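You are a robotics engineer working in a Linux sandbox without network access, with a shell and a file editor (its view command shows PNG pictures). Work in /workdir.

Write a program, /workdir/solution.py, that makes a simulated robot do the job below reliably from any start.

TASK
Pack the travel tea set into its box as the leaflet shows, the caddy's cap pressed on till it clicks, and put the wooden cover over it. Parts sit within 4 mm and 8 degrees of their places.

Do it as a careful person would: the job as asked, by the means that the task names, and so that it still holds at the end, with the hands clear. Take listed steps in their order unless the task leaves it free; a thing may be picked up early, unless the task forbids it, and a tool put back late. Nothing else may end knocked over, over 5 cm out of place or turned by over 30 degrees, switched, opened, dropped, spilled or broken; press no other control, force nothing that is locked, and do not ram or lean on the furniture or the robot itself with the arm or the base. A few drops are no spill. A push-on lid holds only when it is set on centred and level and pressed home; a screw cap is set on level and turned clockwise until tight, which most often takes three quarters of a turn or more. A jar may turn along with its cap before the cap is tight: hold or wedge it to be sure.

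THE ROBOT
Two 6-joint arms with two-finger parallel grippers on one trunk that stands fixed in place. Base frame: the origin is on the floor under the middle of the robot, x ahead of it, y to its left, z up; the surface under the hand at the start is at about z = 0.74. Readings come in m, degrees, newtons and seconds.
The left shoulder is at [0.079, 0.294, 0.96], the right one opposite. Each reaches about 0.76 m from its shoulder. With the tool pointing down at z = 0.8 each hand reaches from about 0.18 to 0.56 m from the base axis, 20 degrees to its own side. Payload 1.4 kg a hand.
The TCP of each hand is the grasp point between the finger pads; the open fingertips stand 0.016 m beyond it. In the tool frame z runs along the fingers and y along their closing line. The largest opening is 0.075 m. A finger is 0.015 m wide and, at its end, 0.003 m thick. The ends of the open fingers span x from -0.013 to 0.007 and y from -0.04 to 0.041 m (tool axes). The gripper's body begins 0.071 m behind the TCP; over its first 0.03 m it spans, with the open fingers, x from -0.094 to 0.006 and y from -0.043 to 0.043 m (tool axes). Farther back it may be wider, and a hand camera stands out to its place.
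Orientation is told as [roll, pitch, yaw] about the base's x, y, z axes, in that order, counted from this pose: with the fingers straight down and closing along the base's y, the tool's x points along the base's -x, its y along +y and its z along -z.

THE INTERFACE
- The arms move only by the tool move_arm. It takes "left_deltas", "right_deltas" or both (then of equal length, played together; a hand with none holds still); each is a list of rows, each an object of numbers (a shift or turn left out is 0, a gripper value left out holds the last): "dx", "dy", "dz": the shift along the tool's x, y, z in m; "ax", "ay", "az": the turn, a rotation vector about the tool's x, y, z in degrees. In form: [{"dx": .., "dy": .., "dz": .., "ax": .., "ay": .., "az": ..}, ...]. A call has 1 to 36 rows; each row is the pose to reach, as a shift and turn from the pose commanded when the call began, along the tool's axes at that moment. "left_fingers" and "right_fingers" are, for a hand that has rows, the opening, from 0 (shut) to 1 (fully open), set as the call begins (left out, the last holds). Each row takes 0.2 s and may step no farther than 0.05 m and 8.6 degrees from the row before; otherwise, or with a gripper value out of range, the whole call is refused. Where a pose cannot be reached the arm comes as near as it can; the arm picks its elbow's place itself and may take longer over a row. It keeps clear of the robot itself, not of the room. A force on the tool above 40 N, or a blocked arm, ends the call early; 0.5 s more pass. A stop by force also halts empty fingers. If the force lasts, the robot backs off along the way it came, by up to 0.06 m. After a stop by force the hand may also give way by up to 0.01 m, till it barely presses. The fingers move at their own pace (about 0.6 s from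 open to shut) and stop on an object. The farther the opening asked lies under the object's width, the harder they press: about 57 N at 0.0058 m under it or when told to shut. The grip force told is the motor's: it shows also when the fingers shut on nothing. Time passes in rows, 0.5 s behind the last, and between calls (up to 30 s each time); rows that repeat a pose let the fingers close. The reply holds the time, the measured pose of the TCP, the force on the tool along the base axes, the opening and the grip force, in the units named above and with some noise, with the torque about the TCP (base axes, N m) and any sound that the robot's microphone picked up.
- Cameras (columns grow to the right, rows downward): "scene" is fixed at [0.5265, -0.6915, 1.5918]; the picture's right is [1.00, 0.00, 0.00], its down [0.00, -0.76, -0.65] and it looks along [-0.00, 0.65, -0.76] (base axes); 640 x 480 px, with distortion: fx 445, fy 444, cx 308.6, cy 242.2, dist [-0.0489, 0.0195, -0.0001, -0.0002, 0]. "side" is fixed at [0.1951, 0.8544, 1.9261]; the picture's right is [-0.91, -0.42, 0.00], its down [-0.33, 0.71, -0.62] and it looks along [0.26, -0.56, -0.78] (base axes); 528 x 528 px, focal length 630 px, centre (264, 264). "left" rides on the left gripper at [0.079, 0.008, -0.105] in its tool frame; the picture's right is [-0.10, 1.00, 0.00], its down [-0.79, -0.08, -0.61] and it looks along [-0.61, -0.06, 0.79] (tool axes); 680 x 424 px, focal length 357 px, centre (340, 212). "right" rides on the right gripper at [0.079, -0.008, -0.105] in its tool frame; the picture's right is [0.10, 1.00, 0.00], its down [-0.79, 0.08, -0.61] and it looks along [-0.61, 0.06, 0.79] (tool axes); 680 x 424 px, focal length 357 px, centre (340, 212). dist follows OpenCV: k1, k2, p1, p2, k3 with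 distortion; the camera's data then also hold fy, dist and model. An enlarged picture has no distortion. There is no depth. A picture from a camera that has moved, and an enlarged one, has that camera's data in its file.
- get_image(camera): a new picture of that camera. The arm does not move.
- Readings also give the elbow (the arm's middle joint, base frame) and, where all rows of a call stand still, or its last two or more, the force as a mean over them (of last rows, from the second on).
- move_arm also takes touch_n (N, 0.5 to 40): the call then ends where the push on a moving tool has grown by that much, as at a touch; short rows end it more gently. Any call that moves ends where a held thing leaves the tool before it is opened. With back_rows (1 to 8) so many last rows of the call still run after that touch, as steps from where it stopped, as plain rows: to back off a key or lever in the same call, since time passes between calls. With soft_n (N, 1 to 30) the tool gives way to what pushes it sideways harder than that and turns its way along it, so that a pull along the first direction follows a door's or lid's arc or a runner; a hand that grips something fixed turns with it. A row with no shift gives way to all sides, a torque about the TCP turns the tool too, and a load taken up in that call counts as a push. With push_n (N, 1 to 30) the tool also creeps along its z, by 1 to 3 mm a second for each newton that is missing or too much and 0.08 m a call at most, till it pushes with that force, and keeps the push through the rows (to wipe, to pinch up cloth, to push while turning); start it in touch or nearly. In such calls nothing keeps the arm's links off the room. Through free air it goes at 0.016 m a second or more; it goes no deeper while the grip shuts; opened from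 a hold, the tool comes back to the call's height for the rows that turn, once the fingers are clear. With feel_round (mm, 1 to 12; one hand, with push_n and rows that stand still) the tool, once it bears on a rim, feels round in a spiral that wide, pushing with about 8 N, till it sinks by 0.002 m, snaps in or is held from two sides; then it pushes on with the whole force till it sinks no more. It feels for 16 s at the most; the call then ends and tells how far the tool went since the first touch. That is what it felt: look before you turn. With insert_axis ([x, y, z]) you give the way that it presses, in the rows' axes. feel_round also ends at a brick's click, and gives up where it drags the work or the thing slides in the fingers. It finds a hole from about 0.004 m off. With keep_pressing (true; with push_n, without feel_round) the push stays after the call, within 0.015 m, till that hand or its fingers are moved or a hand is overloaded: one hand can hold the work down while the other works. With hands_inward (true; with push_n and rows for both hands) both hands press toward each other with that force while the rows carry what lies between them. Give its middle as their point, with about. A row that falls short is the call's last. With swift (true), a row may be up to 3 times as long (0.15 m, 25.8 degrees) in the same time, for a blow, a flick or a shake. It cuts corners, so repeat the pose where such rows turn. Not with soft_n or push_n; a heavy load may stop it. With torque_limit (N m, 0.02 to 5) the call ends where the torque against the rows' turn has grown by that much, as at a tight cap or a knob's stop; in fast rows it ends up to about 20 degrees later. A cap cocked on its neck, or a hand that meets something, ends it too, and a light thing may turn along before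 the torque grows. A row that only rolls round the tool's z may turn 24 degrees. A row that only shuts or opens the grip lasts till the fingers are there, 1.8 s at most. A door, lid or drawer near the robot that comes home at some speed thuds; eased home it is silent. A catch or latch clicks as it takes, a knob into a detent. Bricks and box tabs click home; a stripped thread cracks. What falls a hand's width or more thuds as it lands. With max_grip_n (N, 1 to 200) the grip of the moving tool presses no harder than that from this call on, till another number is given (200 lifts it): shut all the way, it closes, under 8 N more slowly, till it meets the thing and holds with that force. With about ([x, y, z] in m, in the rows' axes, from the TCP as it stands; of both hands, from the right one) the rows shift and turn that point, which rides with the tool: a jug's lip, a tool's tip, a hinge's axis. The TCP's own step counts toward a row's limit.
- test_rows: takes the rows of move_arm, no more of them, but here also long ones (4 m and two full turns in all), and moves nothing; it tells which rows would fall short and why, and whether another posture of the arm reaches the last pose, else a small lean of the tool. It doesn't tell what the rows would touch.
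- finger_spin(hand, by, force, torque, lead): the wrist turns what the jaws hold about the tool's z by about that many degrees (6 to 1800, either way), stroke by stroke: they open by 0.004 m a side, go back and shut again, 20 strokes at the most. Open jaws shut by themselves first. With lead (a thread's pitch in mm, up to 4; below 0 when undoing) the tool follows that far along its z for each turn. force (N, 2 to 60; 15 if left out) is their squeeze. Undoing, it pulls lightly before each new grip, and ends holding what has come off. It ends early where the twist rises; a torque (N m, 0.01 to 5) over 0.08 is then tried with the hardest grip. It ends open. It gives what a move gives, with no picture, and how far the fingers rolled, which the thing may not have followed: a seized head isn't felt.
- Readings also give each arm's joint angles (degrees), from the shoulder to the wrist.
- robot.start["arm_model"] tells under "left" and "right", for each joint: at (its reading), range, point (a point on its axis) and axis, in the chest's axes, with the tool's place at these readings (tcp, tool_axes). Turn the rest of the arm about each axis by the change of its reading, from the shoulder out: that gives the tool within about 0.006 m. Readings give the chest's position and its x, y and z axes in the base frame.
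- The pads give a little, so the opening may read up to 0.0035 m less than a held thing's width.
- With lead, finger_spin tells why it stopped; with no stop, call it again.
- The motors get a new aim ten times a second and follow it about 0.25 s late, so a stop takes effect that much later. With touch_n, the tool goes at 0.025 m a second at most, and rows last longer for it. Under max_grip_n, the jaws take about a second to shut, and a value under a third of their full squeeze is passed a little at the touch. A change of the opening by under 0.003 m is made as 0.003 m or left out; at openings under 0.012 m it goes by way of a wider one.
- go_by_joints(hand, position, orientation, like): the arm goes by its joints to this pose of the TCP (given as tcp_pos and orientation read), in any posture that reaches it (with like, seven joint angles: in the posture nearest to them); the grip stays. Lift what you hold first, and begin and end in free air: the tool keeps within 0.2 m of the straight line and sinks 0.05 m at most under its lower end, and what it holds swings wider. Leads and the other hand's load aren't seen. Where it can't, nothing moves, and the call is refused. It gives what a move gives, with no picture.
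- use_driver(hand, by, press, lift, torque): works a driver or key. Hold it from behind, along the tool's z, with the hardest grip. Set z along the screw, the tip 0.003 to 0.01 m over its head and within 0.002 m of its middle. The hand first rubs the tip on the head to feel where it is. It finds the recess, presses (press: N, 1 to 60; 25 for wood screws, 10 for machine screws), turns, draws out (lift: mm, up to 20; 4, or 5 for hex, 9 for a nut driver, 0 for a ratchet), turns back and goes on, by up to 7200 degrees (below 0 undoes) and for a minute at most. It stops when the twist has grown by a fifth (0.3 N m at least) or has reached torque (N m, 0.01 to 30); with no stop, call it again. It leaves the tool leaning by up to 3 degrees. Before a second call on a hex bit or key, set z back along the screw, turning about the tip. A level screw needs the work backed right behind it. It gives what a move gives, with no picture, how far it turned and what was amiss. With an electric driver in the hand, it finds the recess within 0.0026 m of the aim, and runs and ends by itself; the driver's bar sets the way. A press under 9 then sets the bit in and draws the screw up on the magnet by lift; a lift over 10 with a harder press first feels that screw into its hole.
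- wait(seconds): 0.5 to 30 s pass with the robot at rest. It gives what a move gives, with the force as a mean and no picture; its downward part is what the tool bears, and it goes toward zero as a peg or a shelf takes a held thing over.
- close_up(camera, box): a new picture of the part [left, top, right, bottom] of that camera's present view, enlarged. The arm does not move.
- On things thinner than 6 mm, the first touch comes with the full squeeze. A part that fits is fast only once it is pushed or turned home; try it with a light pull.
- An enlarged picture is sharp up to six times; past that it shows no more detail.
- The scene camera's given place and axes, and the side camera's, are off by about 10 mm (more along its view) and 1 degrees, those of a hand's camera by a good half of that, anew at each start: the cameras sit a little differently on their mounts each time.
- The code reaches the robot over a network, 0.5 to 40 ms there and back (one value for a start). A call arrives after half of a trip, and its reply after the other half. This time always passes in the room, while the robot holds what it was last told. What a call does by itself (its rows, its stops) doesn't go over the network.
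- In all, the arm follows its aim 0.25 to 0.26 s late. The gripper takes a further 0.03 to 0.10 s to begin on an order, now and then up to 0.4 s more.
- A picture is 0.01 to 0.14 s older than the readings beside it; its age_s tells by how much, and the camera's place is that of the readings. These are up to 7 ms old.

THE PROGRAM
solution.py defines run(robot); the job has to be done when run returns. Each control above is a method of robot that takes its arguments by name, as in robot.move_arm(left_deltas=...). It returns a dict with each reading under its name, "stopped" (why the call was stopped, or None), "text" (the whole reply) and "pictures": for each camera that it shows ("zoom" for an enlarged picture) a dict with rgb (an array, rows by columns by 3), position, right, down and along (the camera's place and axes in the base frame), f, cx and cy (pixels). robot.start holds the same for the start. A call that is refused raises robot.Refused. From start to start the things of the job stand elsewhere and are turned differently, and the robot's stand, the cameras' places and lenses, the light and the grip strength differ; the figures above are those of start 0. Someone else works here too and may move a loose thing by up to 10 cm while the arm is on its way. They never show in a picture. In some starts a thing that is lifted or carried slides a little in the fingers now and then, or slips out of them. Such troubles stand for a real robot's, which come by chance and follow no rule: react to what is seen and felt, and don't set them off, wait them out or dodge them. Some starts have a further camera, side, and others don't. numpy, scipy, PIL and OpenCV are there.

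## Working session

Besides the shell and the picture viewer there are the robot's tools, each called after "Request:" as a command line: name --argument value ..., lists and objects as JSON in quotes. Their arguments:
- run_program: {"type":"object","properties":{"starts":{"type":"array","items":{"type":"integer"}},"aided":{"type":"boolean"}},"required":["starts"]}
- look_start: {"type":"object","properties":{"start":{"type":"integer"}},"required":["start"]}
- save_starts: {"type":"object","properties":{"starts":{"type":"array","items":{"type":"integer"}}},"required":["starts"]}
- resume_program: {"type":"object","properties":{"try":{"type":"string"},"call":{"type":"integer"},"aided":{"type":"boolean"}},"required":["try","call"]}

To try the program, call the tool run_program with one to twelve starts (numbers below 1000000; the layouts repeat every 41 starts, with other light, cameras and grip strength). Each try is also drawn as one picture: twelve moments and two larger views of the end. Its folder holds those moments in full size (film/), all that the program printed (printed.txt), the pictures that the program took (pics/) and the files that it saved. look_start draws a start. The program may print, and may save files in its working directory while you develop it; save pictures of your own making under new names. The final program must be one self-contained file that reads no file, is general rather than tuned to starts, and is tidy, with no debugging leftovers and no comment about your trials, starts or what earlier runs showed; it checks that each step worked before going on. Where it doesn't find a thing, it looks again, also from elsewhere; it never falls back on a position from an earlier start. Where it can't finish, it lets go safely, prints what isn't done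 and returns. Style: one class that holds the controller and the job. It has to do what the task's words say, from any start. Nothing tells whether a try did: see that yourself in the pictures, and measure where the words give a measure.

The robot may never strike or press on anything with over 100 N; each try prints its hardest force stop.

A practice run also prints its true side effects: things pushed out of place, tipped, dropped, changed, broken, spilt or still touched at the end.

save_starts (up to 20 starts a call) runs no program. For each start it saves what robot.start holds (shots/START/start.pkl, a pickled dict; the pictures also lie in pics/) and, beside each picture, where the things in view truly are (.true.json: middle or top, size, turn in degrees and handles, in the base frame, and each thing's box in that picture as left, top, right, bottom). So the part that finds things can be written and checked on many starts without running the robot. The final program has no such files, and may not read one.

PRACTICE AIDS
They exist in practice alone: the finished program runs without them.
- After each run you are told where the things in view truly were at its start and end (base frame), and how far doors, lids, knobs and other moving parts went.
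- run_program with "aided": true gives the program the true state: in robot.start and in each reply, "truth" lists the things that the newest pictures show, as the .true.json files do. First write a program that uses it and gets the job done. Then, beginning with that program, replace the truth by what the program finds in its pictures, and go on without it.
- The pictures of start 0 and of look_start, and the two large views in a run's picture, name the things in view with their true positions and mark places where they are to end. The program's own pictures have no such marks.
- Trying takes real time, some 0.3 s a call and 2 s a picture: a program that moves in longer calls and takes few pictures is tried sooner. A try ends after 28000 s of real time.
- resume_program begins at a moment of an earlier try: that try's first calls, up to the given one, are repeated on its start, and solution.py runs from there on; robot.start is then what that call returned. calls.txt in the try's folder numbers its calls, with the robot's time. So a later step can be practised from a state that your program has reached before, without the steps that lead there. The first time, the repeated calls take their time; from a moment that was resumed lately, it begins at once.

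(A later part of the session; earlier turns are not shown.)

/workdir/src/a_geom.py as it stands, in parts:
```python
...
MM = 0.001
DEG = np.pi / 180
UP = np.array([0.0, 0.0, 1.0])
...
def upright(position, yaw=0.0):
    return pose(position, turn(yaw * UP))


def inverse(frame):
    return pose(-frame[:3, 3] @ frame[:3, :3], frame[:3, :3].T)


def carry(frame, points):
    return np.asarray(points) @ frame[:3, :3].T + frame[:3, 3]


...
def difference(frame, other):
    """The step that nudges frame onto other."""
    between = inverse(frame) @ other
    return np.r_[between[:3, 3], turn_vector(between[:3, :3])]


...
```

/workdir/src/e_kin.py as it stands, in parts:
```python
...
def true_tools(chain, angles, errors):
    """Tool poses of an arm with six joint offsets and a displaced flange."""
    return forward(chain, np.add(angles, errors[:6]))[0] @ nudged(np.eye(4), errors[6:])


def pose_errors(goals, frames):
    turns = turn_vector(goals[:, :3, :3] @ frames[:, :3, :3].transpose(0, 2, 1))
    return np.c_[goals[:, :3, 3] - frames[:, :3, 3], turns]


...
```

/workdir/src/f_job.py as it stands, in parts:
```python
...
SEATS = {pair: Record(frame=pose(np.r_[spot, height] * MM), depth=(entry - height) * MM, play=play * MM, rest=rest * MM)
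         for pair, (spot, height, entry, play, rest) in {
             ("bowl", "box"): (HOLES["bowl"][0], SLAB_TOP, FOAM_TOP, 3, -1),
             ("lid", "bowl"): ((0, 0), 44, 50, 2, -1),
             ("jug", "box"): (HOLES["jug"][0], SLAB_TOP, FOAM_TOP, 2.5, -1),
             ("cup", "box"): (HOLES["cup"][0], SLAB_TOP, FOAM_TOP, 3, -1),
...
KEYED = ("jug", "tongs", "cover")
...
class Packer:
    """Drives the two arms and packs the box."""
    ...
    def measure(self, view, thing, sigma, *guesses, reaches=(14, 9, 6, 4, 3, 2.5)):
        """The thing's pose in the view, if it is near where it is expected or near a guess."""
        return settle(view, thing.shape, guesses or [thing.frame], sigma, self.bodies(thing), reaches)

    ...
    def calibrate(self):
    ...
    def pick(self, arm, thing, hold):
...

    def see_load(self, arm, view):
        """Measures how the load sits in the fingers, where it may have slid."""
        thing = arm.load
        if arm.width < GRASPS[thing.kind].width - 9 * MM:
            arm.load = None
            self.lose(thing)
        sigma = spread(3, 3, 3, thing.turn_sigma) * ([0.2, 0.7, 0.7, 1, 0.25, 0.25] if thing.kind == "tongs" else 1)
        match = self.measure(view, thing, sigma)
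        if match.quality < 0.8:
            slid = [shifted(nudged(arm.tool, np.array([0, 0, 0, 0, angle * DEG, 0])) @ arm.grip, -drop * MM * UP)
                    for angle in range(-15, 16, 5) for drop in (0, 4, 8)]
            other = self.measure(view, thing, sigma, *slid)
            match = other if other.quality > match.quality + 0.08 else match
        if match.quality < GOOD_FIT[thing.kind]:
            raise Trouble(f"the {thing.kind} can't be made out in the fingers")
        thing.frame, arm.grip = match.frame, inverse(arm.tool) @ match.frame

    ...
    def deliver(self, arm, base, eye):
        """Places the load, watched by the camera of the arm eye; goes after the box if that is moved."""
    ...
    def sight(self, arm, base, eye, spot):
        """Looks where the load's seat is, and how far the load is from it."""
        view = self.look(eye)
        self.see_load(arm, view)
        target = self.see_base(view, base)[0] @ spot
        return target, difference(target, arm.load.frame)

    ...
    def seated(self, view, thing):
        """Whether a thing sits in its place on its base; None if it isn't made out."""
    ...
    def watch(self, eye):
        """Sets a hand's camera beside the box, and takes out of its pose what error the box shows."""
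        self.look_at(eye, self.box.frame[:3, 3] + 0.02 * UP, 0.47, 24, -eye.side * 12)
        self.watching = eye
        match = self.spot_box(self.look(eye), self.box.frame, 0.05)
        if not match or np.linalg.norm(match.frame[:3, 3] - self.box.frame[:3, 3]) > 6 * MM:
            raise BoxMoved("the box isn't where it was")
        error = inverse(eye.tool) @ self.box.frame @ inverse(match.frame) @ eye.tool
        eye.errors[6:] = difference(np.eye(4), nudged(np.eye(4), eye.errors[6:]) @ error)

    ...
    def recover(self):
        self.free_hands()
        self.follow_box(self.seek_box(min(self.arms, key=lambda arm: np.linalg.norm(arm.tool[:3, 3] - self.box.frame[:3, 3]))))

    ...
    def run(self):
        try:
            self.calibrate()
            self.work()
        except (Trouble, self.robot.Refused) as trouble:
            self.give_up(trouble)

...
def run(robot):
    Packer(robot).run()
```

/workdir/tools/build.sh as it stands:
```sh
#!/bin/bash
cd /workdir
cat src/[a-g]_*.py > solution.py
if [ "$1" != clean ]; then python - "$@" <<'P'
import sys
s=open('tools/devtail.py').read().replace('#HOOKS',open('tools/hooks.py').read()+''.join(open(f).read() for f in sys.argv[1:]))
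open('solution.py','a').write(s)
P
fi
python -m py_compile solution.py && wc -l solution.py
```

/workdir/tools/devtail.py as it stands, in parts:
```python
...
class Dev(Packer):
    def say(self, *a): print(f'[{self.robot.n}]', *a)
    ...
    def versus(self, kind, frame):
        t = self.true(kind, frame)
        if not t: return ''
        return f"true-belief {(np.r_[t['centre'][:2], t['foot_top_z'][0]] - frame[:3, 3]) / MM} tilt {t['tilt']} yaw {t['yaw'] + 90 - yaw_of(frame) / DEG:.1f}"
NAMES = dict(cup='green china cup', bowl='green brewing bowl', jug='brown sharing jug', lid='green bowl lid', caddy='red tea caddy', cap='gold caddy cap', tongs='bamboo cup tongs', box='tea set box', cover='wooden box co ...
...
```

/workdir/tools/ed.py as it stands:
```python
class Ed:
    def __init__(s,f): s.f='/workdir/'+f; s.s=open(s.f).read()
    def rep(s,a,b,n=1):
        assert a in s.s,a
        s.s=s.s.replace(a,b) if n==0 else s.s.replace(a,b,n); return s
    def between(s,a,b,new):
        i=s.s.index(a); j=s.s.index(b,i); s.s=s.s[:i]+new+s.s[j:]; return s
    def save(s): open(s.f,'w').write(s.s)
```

View /workdir/view/m.png

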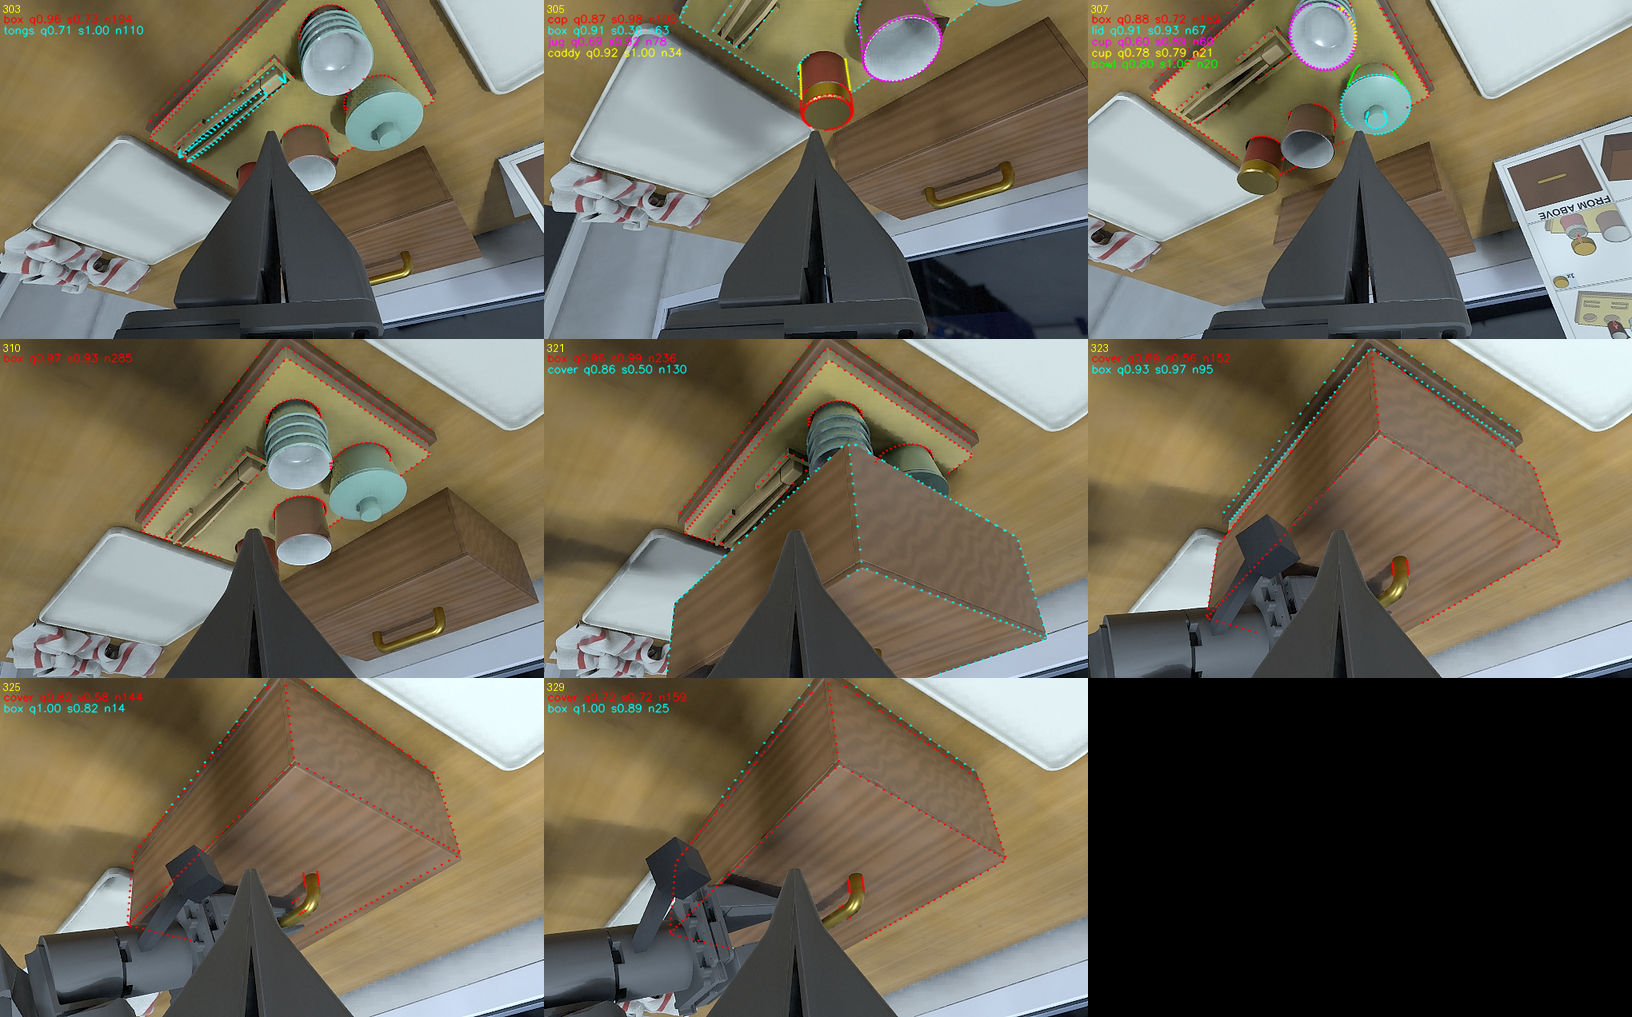

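```bash
cd /workdir; PYTHONPATH=tools python - <<'E'
from ed import Ed
e=Ed('src/f_job.py')
e.rep("self.box.frame[:3, 3] + 0.02 * UP, 0.47, 24","self.box.frame[:3, 3] - 0.01 * UP, 0.48, 24")
e.rep("    def see_load(self, arm, view):","    def see_load(self, arm, view, *guesses):")
e.rep('''        match = self.measure(view, thing, sigma)
        if match.quality < 0.8:''','''        match = self.measure(view, thing, sigma, thing.frame, *guesses)
        if match.quality < 0.8:''')
e.rep('''        self.see_load(arm, view)
        target''','''        self.see_load(arm, view, *[base.frame @ spot] * (eye is not arm))
        target''')
e.save()
open('/workdir/tools/hooks.py','w').write('''NOTES = []
def note(self, *a): NOTES.append(f'[{self.robot.n}] ' + ' '.join(map(str, a)))
Dev.say = note
_print = print
def print(*a):
    NOTES.append(' '.join(map(str, a))); _print(*a)
def _calibrate(self):
    Packer.calibrate(self)
    out = []
    for arm in self.arms:
        own = [s for s in self.sightings if s.arm is arm]
        e = pose_errors(self.box.frame @ np.array([s.tool for s in own]), true_tools(arm.chain, [s.angles for s in own], arm.errors))
        out.append(f"{arm.hand} {len(own)} rms {np.sqrt((e[:, :3] ** 2).sum(1).mean()) / MM:.1f}")
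    self.say('calibrated', *out, self.versus('box', self.box.frame))
Dev.calibrate = _calibrate
def _pick(self, arm, thing, hold):
    n = self.robot.n
    Packer.pick(self, arm, thing, hold)
    self.say('picked', thing.kind, arm.hand, f"tilt {np.degrees(np.arccos(-arm.tool[2, 2])):.0f} w {arm.width / MM:.1f} calls {self.robot.n - n}", (difference(inverse(hold), arm.grip) / np.repeat([MM, DEG], 3)).round(1))
Dev.pick = _pick
def _deliver(self, arm, base, eye):
    n = self.robot.n
    try: Packer.deliver(self, arm, base, eye)
    finally: self.say('placed calls', self.robot.n - n)
Dev.deliver = _deliver
def _sight(self, arm, base, eye, spot):
    g = arm.grip
    r = Packer.sight(self, arm, base, eye, spot); u = np.repeat([MM, DEG], 3)
    self.say('  miss', (r[1] / u).round(1), 'grip', (difference(g, arm.grip) / u).round(1), 'sag', (arm.sag / DEG).round(1))
    return r
Dev.sight = _sight
def _seated(self, view, thing):
    v = Packer.seated(self, view, thing)
    seat = thing.base.frame @ SEATS[thing.kind, thing.base.kind].frame
    self.say('seated', thing.kind, v, (difference(seat, thing.frame) / np.repeat([MM, DEG], 3)).round(1))
    return v
Dev.seated = _seated
def _recover(self):
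    _print(f'  (at call {self.robot.n})'); Packer.recover(self)
Dev.recover = _recover
def verdict(truth):
    by = lambda k: sorted([t for t in truth if t['name'] == NAMES[k]], key=lambda t: t['centre'][2])
    b = by('box')[0]; B = upright(b['centre'][:2] + [0.74], np.radians(b['yaw'] + 90)); out = []; ok = True
    want = dict(bowl=[(40, 78, 37)], lid=[(40, 78, 70)], jug=[(40, -2, 43)], cup=[(-43, 82, 28 + 10 * k) for k in range(4)], caddy=[(40, -83, 42)], cap=[(40, -83, 71)], tongs=[(-46, -36, 34)], cover=[(0, 0, 72.5)])
    for k, ws in want.items():
        if len(by(k)) < len(ws): out.append(k + ' unseen'); ok = False
        for t, w in zip(by(k), ws):
            d = carry(inverse(B), t['centre']) / MM - w; yaw = (t['yaw'] - b['yaw'] + 180) % 360 - 180 if k in KEYED else 0
            bad = np.hypot(*d[:2]) > 4 or abs(d[2]) > 1.6 or t['tilt'] > 5 or abs(yaw) > 6; ok &= not bad
            if bad or np.hypot(*d[:2]) > 3.2 or abs(yaw) > 3: out.append(f"{k} {d.round(1)} tilt {t['tilt']} yaw {yaw}")
    return ('OK ' if ok else 'FAIL ') + '; '.join(out)
def _run(self):
    try: Packer.run(self)
    finally:
        if self.robot.truth:
            self.robot.r.get_image; t = self.robot.r.get_image(camera='scene').get('truth'); print('VERDICT', verdict(t))
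        open('notes.txt', 'w').write('\\n'.join(NOTES) + '\\n')
Dev.run = _run
''')
E
tools/build.sh
```

```text
1619 solution.py
```

Request:
run_program --starts '[1,3,4,6,7,15]' --aided true

```text
start 1: the program ran to its end; ended at 183 s after 82 calls; force stops 0; side effects: none; picture: runs/022_start1/film.png
truly, at the start (base frame, m): tea set box middle [0.47, -0.106, 0.756], turned -88.0 degrees; green brewing bowl middle [0.506, -0.505, 0.769], turned 0.0 degrees; green bowl lid middle [0.501, 0.215, 0.758], turned 5.0 degrees; brown sharing jug middle [0.488, 0.306, 0.775], turned -85.0 degrees; green china cup middle [0.506, 0.123, 0.76], turned 5.0 degrees; green china cup middle [0.399, 0.295, 0.76], turned 5.0 degrees; green china cup middle [0.405, 0.206, 0.76], turned 5.0 degrees; green china cup middle [0.416, 0.116, 0.76], turned 5.0 degrees; red tea caddy middle [0.5, -0.323, 0.774], turned 0.0 degrees; bamboo cup tongs middle [0.415, -0.415, 0.752], turned -86.0 degrees; wooden box cover middle [0.702, -0.109, 0.801], turned -81.0 degrees; gold caddy cap middle [0.502, -0.41, 0.752], turned 0.0 degrees; green t-shirt middle [0.523, 0.518, 0.746], its own corners (two of the hem, then the upper outer ends) [[0.681, 0.567, 0.749], [0.68, 0.474, 0.749], [0.578, 0.42, 0.75], [0.578, 0.617, 0.737]], the middle of its top edge [0.706, 0.521, 0.742], 27% lying open; cream tea tray middle [0.47, -0.415, 0.747], turned -90.0 degrees; cream tea tray middle [0.465, 0.211, 0.747], turned -85.0 degrees
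truly, at the end (base frame, m): tea set box middle [0.47, -0.106, 0.756], turned -88.0 degrees; green brewing bowl middle [0.506, -0.505, 0.769], turned 0.0 degrees; green bowl lid middle [0.501, 0.215, 0.758], turned 5.0 degrees; brown sharing jug middle [0.488, 0.306, 0.775], turned -85.0 degrees; green china cup middle [0.506, 0.123, 0.76], turned 5.0 degrees; green china cup middle [0.399, 0.295, 0.76], turned 5.0 degrees; green china cup middle [0.405, 0.206, 0.76], turned 5.0 degrees; green china cup middle [0.416, 0.116, 0.76], turned 5.0 degrees; red tea caddy middle [0.5, -0.323, 0.774], turned 0.0 degrees; bamboo cup tongs middle [0.415, -0.415, 0.752], turned -86.0 degrees; wooden box cover middle [0.702, -0.109, 0.801], turned -81.0 degrees; gold caddy cap middle [0.502, -0.41, 0.752], turned 0.0 degrees; cream tea tray middle [0.47, -0.415, 0.747], turned -90.0 degrees; green t-shirt middle [0.523, 0.518, 0.746], its own corners (two of the hem, then the upper outer ends) [[0.681, 0.567, 0.749], [0.68, 0.474, 0.749], [0.578, 0.42, 0.75], [0.578, 0.617, 0.737]], the middle of its top edge [0.706, 0.521, 0.742], 27% lying open; cream tea tray middle [0.465, 0.211, 0.747], turned -85.0 degrees; striped towel middle [0.484, -0.681, 0.755], its own corners [[0.614, -0.646, 0.741], [0.363, -0.579, 0.741], [0.366, -0.786, 0.741], [0.618, -0.773, 0.744]], 34% lying open
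Trying again, as no cup is to be seen.
  (at call 47)
Trying again, as no cup is to be seen.
  (at call 55)
Trying again, as no cup is to be seen.
  (at call 63)
Trying again, as no cup is to be seen.
  (at call 71)
Stopped, as no cup is to be seen. Not done: the bowl and all that follows it.
VERDICT FAIL bowl [ -17.9 -478.    -8. ] tilt 0 yaw 0; lid [  2.2 241.7 -52. ] tilt 0 yaw 0; jug [ -7.6 413.1  -8. ] tilt 0 yaw 3.0; cup [ 87.  145.6  -8. ] tilt 0 yaw 0; cup [-14.  321.2 -18. ] tilt 0 yaw 0; cup [-11.1 232.1 -28. ] tilt 0 yaw 0; cup [ -3.2 141.7 -38. ] tilt 0 yaw 0; caddy [ -17.6 -134.9   -8. ] tilt 0 yaw 0; cap [ -18.6 -221.9  -59. ] tilt 0 yaw 0; tongs [ -19.8 -270.9  -22. ] tilt 0 yaw 2.0; cover [231.8 -11.1 -11.5] tilt 0 yaw 7.0
real 236 cpu 33 sim 182.7 calls 81

start 3: the program ran to its end; ended at 572 s after 287 calls; force stops 0; side effects: none; picture: runs/022_start3/film.png
truly, at the start (base frame, m): tea set box middle [0.46, 0.04, 0.756], turned -90.0 degrees; green brewing bowl middle [0.511, -0.344, 0.769], turned 0.0 degrees; green bowl lid middle [0.507, 0.334, 0.758], turned 2.0 degrees; brown sharing jug middle [0.5, 0.426, 0.775], turned -88.0 degrees; green china cup middle [0.506, 0.242, 0.76], turned 2.0 degrees; green china cup middle [0.41, 0.421, 0.76], turned 2.0 degrees; green china cup middle [0.411, 0.331, 0.76], turned 2.0 degrees; green china cup middle [0.415, 0.241, 0.76], turned 2.0 degrees; red tea caddy middle [0.505, -0.162, 0.774], turned 0.0 degrees; bamboo cup tongs middle [0.42, -0.254, 0.752], turned -86.0 degrees; wooden box cover middle [0.67, 0.04, 0.801], turned -90.0 degrees; gold caddy cap middle [0.507, -0.249, 0.752], turned 0.0 degrees; cream tea tray middle [0.471, 0.333, 0.747], turned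 -88.0 degrees; striped towel middle [0.484, -0.531, 0.755], its own corners [[0.614, -0.496, 0.741], [0.363, -0.429, 0.741], [0.366, -0.636, 0.741], [0.618, -0.623, 0.744]], 34% lying open; cream tea tray middle [0.475, -0.254, 0.747], turned -90.0 degrees
truly, at the end (base frame, m): tea set box middle [0.46, 0.04, 0.756], turned -90.0 degrees; green brewing bowl middle [0.499, 0.117, 0.777], turned 51.0 degrees; green bowl lid middle [0.5, 0.116, 0.81], turned -27.0 degrees; brown sharing jug middle [0.5, 0.038, 0.783], turned -88.0 degrees; green china cup middle [0.417, 0.122, 0.768], turned -16.0 degrees; green china cup middle [0.418, 0.123, 0.798], turned -45.0 degrees; green china cup middle [0.417, 0.123, 0.788], turned -29.0 degrees; green china cup middle [0.417, 0.123, 0.778], turned -23.0 degrees; red tea caddy middle [0.5, -0.043, 0.782], turned 7.0 degrees; bamboo cup tongs middle [0.415, 0.005, 0.774], turned -90.0 degrees; wooden box cover middle [0.462, 0.039, 0.813], turned -90.0 degrees; gold caddy cap middle [0.5, -0.043, 0.811], turned 32.0 degrees; cream tea tray middle [0.471, 0.333, 0.747], turned -88.0 degrees; striped towel middle [0.484, -0.531, 0.755], its own corners [[0.614, -0.496, 0.741], [0.363, -0.429, 0.741], [0.366, -0.636, 0.741], [0.618, -0.623, 0.744]], 34% lying open; cream tea tray middle [0.475, -0.254, 0.747], turned -90.0 degrees; green t-shirt middle [0.523, 0.668, 0.746], its own corners (two of the hem, then the upper outer ends) [[0.681, 0.717, 0.749], [0.68, 0.624, 0.749], [0.578, 0.57, 0.75], [0.578, 0.767, 0.737]], the middle of its top edge [0.706, 0.671, 0.742], 27% lying open
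   [226] !! None ['heard: snap']
VERDICT OK 
real 935 cpu 126 sim 572.0 calls 286

start 4: the program ran to its end; ended at 592 s after 301 calls; force stops 0; side effects: none; picture: runs/022_start4/film.png
truly, at the start (base frame, m): tea set box middle [0.467, -0.051, 0.756], turned -93.0 degrees; green brewing bowl middle [0.506, -0.455, 0.769], turned 0.0 degrees; green bowl lid middle [0.506, 0.256, 0.758], turned 5.0 degrees; brown sharing jug middle [0.494, 0.347, 0.775], turned -85.0 degrees; green china cup middle [0.51, 0.164, 0.76], turned 5.0 degrees; green china cup middle [0.404, 0.337, 0.76], turned 5.0 degrees; green china cup middle [0.41, 0.248, 0.76], turned 5.0 degrees; green china cup middle [0.42, 0.158, 0.76], turned 5.0 degrees; red tea caddy middle [0.5, -0.273, 0.774], turned 0.0 degrees; bamboo cup tongs middle [0.415, -0.365, 0.752], turned -86.0 degrees; wooden box cover middle [0.703, -0.062, 0.801], turned -95.0 degrees; gold caddy cap middle [0.502, -0.36, 0.752], turned 0.0 degrees; cream tea tray middle [0.47, 0.253, 0.747], turned -85.0 degrees; cream tea tray middle [0.47, -0.365, 0.747], turned -90.0 degrees
truly, at the end (base frame, m): tea set box middle [0.467, -0.051, 0.756], turned -93.0 degrees; green brewing bowl middle [0.51, 0.025, 0.777], turned 46.0 degrees; green bowl lid middle [0.509, 0.025, 0.81], turned -19.0 degrees; brown sharing jug middle [0.505, -0.054, 0.783], turned -91.0 degrees; green china cup middle [0.431, 0.033, 0.778], turned -25.0 degrees; green china cup middle [0.432, 0.032, 0.798], turned -44.0 degrees; green china cup middle [0.431, 0.033, 0.788], turned -23.0 degrees; green china cup middle [0.431, 0.033, 0.768], turned -13.0 degrees; red tea caddy middle [0.504, -0.136, 0.782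], turned 19.0 degrees; bamboo cup tongs middle [0.42, -0.083, 0.774], turned -93.0 degrees; wooden box cover middle [0.467, -0.05, 0.813], turned -93.0 degrees; gold caddy cap middle [0.504, -0.136, 0.811], turned 31.0 degrees; cream tea tray middle [0.47, -0.365, 0.747], turned -90.0 degrees; cream tea tray middle [0.47, 0.253, 0.747], turned -85.0 degrees; green t-shirt middle [0.523, 0.568, 0.746], its own corners (two of the hem, then the upper outer ends) [[0.681, 0.617, 0.749], [0.68, 0.524, 0.747], [0.578, 0.47, 0.75], [0.578, 0.667, 0.737]], the middle of its top edge [0.706, 0.571, 0.742], 27% lying open; striped towel middle [0.484, -0.631, 0.755], its own corners [[0.614, -0.596, 0.741], [0.363, -0.529, 0.741], [0.366, -0.736, 0.741], [0.618, -0.723, 0.744]], 34% lying open
   [242] !! None ['heard: snap']
VERDICT OK cup [ 3.7 -0.9  0. ] tilt 0 yaw 0
real 987 cpu 129 sim 592.1 calls 300

start 6: the program ran to its end; ended at 615 s after 293 calls; force stops 0; side effects: none; picture: runs/022_start6/film.png
truly, at the start (base frame, m): tea set box middle [0.46, -0.01, 0.756], turned -90.0 degrees; green brewing bowl middle [0.51, -0.396, 0.769], turned 3.0 degrees; green bowl lid middle [0.506, 0.295, 0.758], turned 0.0 degrees; brown sharing jug middle [0.502, 0.387, 0.775], turned -90.0 degrees; green china cup middle [0.502, 0.203, 0.76], turned 0.0 degrees; green china cup middle [0.412, 0.385, 0.76], turned 0.0 degrees; green china cup middle [0.41, 0.295, 0.76], turned 0.0 degrees; green china cup middle [0.412, 0.205, 0.76], turned 0.0 degrees; red tea caddy middle [0.495, -0.214, 0.774], turned 3.0 degrees; bamboo cup tongs middle [0.415, -0.31, 0.752], turned -83.0 degrees; wooden box cover middle [0.673, 0.002, 0.801], turned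 -91.0 degrees; gold caddy cap middle [0.502, -0.301, 0.752], turned 3.0 degrees; cream tea tray middle [0.47, 0.295, 0.747], turned -90.0 degrees; cream tea tray middle [0.47, -0.307, 0.747], turned -87.0 degrees
truly, at the end (base frame, m): tea set box middle [0.46, -0.01, 0.756], turned -90.0 degrees; green brewing bowl middle [0.499, 0.067, 0.777], turned 54.0 degrees; green bowl lid middle [0.499, 0.066, 0.81], turned -27.0 degrees; brown sharing jug middle [0.502, -0.013, 0.783], turned -89.0 degrees; green china cup middle [0.416, 0.071, 0.778], turned -42.0 degrees; green china cup middle [0.41, 0.368, 0.764], turned 1.0 degrees; green china cup middle [0.417, 0.071, 0.788], turned -31.0 degrees; green china cup middle [0.417, 0.072, 0.768], turned -16.0 degrees; red tea caddy middle [0.495, -0.214, 0.774], turned 3.0 degrees; bamboo cup tongs middle [0.415, -0.31, 0.752], turned -83.0 degrees; wooden box cover middle [0.673, 0.002, 0.801], turned -91.0 degrees; gold caddy cap middle [0.502, -0.301, 0.752], turned 3.0 degrees; striped towel middle [0.484, -0.581, 0.755], its own corners [[0.614, -0.546, 0.741], [0.363, -0.479, 0.741], [0.366, -0.686, 0.741], [0.618, -0.673, 0.744]], 34% lying open; cream tea tray middle [0.47, -0.307, 0.747], turned -87.0 degrees; cream tea tray middle [0.47, 0.295, 0.747], turned -90.0 degrees; green t-shirt middle [0.523, 0.618, 0.746], its own corners (two of the hem, then the upper outer ends) [[0.681, 0.667, 0.749], [0.68, 0.574, 0.747], [0.578, 0.52, 0.75], [0.578, 0.717, 0.737]], the middle of its top edge [0.706, 0.621, 0.742], 27% lying open
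Trying again, as the jug doesn't go into its place.
  (at call 131)
   [171] !! stopped in row 6 (left hand): the held thing left the tool; the commanded pose is now the measured one ['stopped in row 6 (left hand): the held thing left the tool; the commanded pose is now the measured one']
Trying again, as the left arm stopped: stopped in row 6 (left hand): the held thing left the tool; the commanded pose is now the measured one.
  (at call 171)
Trying again, as the cup isn't where it was.
  (at call 176)
Trying again, as the cup isn't where it was.
  (at call 185)
   [255] !! stopped in row 10 (left hand): the held thing left the tool; the commanded pose is now the measured one ['stopped in row 10 (left hand): the held thing left the tool; the commanded pose is now the measured one']
Trying again, as the left arm stopped: stopped in row 10 (left hand): the held thing left the tool; the commanded pose is now the measured one.
  (at call 255)
Trying again, as the cup isn't where it was.
  (at call 260)
Trying again, as no cup is to be seen.
  (at call 272)
Trying again, as no cup is to be seen.
  (at call 281)
Stopped, as no cup is to be seen. Not done: the cup and all that follows it.
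VERDICT FAIL cup [ -7. 296.  -4.] tilt 74 yaw 0; cup [ -0.  -0. -10.] tilt 0 yaw 0; cup [ -1.  -1. -10.] tilt 0 yaw 0; cup [ -0.  -1. -10.] tilt 0 yaw 0; caddy [  -5. -121.   -8.] tilt 0 yaw 0; cap [   2. -208.  -59.] tilt 0 yaw 0; tongs [   1. -264.  -22.] tilt 0 yaw 7.0; cover [213.   12.  -11.5] tilt 0 yaw -1.0
real 1030 cpu 144 sim 615.4 calls 292

start 7: the program ran to its end; ended at 650 s after 326 calls; force stops 0; side effects: none; picture: runs/022_start7/film.png
truly, at the start (base frame, m): tea set box middle [0.508, -0.112, 0.756], turned -89.0 degrees; green brewing bowl middle [0.553, -0.508, 0.769], turned -1.0 degrees; green bowl lid middle [0.555, 0.198, 0.758], turned 4.0 degrees; brown sharing jug middle [0.545, 0.289, 0.775], turned -86.0 degrees; green china cup middle [0.556, 0.106, 0.76], turned 4.0 degrees; green china cup middle [0.455, 0.282, 0.76], turned 4.0 degrees; green china cup middle [0.459, 0.192, 0.76], turned 4.0 degrees; green china cup middle [0.466, 0.102, 0.76], turned 4.0 degrees; red tea caddy middle [0.55, -0.326, 0.774], turned -1.0 degrees; bamboo cup tongs middle [0.463, -0.416, 0.752], turned -87.0 degrees; wooden box cover middle [0.74, -0.111, 0.801], turned -97.0 degrees; gold caddy cap middle [0.55, -0.413, 0.752], turned -1.0 degrees; green t-shirt middle [0.573, 0.518, 0.746], its own corners (two of the hem, then the upper outer ends) [[0.731, 0.567, 0.749], [0.73, 0.474, 0.747], [0.628, 0.42, 0.75], [0.628, 0.617, 0.737]], the middle of its top edge [0.756, 0.521, 0.742], 27% lying open; cream tea tray middle [0.519, 0.196, 0.747], turned -86.0 degrees; cream tea tray middle [0.518, -0.418, 0.747], turned -91.0 degrees
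truly, at the end (base frame, m): tea set box middle [0.508, -0.112, 0.756], turned -89.0 degrees; green brewing bowl middle [0.55, -0.035, 0.777], turned 53.0 degrees; green bowl lid middle [0.55, -0.034, 0.81], turned -26.0 degrees; brown sharing jug middle [0.548, -0.111, 0.783], turned -89.0 degrees; green china cup middle [0.466, -0.031, 0.778], turned -8.0 degrees; green china cup middle [0.465, -0.03, 0.798], turned -30.0 degrees; green china cup middle [0.465, -0.031, 0.788], turned -31.0 degrees; green china cup middle [0.465, -0.03, 0.768], turned -7.0 degrees; red tea caddy middle [0.549, -0.194, 0.782], turned 19.0 degrees; bamboo cup tongs middle [0.463, -0.147, 0.774], turned -89.0 degrees; wooden box cover middle [0.509, -0.111, 0.813], turned -89.0 degrees; gold caddy cap middle [0.549, -0.194, 0.811], turned 27.0 degrees; cream tea tray middle [0.518, -0.418, 0.747], turned -91.0 degrees; green t-shirt middle [0.573, 0.518, 0.746], its own corners (two of the hem, then the upper outer ends) [[0.731, 0.567, 0.749], [0.73, 0.474, 0.747], [0.628, 0.42, 0.75], [0.628, 0.617, 0.737]], the middle of its top edge [0.756, 0.521, 0.742], 27% lying open; striped towel middle [0.534, -0.681, 0.755], its own corners [[0.664, -0.646, 0.741], [0.413, -0.579, 0.741], [0.416, -0.786, 0.741], [0.668, -0.773, 0.744]], 34% lying open; cream tea tray middle [0.519, 0.196, 0.747], turned -86.0 degrees
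Trying again, as the fingers don't get round the cup.
  (at call 149)
   [260] !! None ['heard: snap']
Trying again, as the left arm fell short.
  (at call 292)
VERDICT OK bowl [ 3.3 -1.7  0. ] tilt 0 yaw 0; lid [ 3.4 -0.7  0. ] tilt 0 yaw 0
real 1082 cpu 138 sim 650.4 calls 325

start 15: the program ran to its end; ended at 586 s after 289 calls; force stops 0; side effects: none; picture: runs/022_start15/film.png
truly, at the start (base frame, m): tea set box middle [0.465, -0.168, 0.756], turned -89.0 degrees; green brewing bowl middle [0.506, -0.555, 0.769], turned 0.0 degrees; green bowl lid middle [0.507, 0.133, 0.758], turned 1.0 degrees; brown sharing jug middle [0.502, 0.225, 0.775], turned -89.0 degrees; green china cup middle [0.504, 0.041, 0.76], turned 1.0 degrees; green china cup middle [0.413, 0.222, 0.76], turned 1.0 degrees; green china cup middle [0.411, 0.132, 0.76], turned 1.0 degrees; green china cup middle [0.414, 0.042, 0.76], turned 1.0 degrees; red tea caddy middle [0.5, -0.373, 0.774], turned 0.0 degrees; bamboo cup tongs middle [0.415, -0.465, 0.752], turned -86.0 degrees; wooden box cover middle [0.696, -0.16, 0.801], turned -93.0 degrees; gold caddy cap middle [0.502, -0.46, 0.752], turned 0.0 degrees; cream tea tray middle [0.471, 0.132, 0.747], turned -89.0 degrees; cream tea tray middle [0.47, -0.465, 0.747], turned -90.0 degrees
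truly, at the end (base frame, m): tea set box middle [0.465, -0.168, 0.756], turned -89.0 degrees; green brewing bowl middle [0.503, -0.089, 0.777], turned 49.0 degrees; green bowl lid middle [0.503, -0.089, 0.81], turned -37.0 degrees; brown sharing jug middle [0.506, -0.169, 0.783], turned -88.0 degrees; green china cup middle [0.421, -0.087, 0.768], turned -11.0 degrees; green china cup middle [0.42, -0.087, 0.798], turned -41.0 degrees; green china cup middle [0.42, -0.087, 0.788], turned -25.0 degrees; green china cup middle [0.421, -0.087, 0.778], turned -1.0 degrees; red tea caddy middle [0.506, -0.251, 0.782], turned 11.0 degrees; bamboo cup tongs middle [0.42, -0.207, 0.774], turned -89.0 degrees; wooden box cover middle [0.466, -0.169, 0.813], turned -89.0 degrees; gold caddy cap middle [0.506, -0.251, 0.811], turned 26.0 degrees; cream tea tray middle [0.47, -0.465, 0.747], turned -90.0 degrees; green t-shirt middle [0.523, 0.468, 0.746], its own corners (two of the hem, then the upper outer ends) [[0.681, 0.517, 0.749], [0.68, 0.424, 0.749], [0.578, 0.37, 0.75], [0.578, 0.567, 0.737]], the middle of its top edge [0.706, 0.471, 0.742], 27% lying open; striped towel middle [0.484, -0.731, 0.755], its own corners [[0.614, -0.696, 0.741], [0.363, -0.629, 0.741], [0.366, -0.836, 0.741], [0.618, -0.823, 0.744]], 34% lying open; cream tea tray middle [0.471, 0.132, 0.747], turned -89.0 degrees
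   [229] !! None ['heard: snap']
VERDICT OK 
real 961 cpu 124 sim 585.6 calls 288
```

```bash
cd /workdir && ls && wc -l src/*.py && ls runs | tail -20 && cat tools/build.sh
```

```text
__pycache__
boxfit.pkl
finger.pkl
pics
runs
shots
solution.py
src
start0
tools
view
   91 src/a_geom.py
  106 src/b_shapebits.py
  144 src/c_models.py
  243 src/d_vision.py
   76 src/e_kin.py
  832 src/f_job.py
 1492 total
010_start6
011_start0
011_start2
012_start0
012_start2
013_start0
014_start0
015_start0
016_start0
017_start0
018_start0
019_start0
020_start0
021_start0
022_start1
022_start15
022_start3
022_start4
022_start6
022_start7
#!/bin/bash
cd /workdir
cat src/[a-g]_*.py > solution.py
if [ "$1" != clean ]; then python - "$@" <<'P'
import sys
s=open('tools/devtail.py').read().replace('#HOOKS',open('tools/hooks.py').read()+''.join(open(f).read() for f in sys.argv[1:]))
open('solution.py','a').write(s)
P
fi
python -m py_compile solution.py && wc -l solution.py
```

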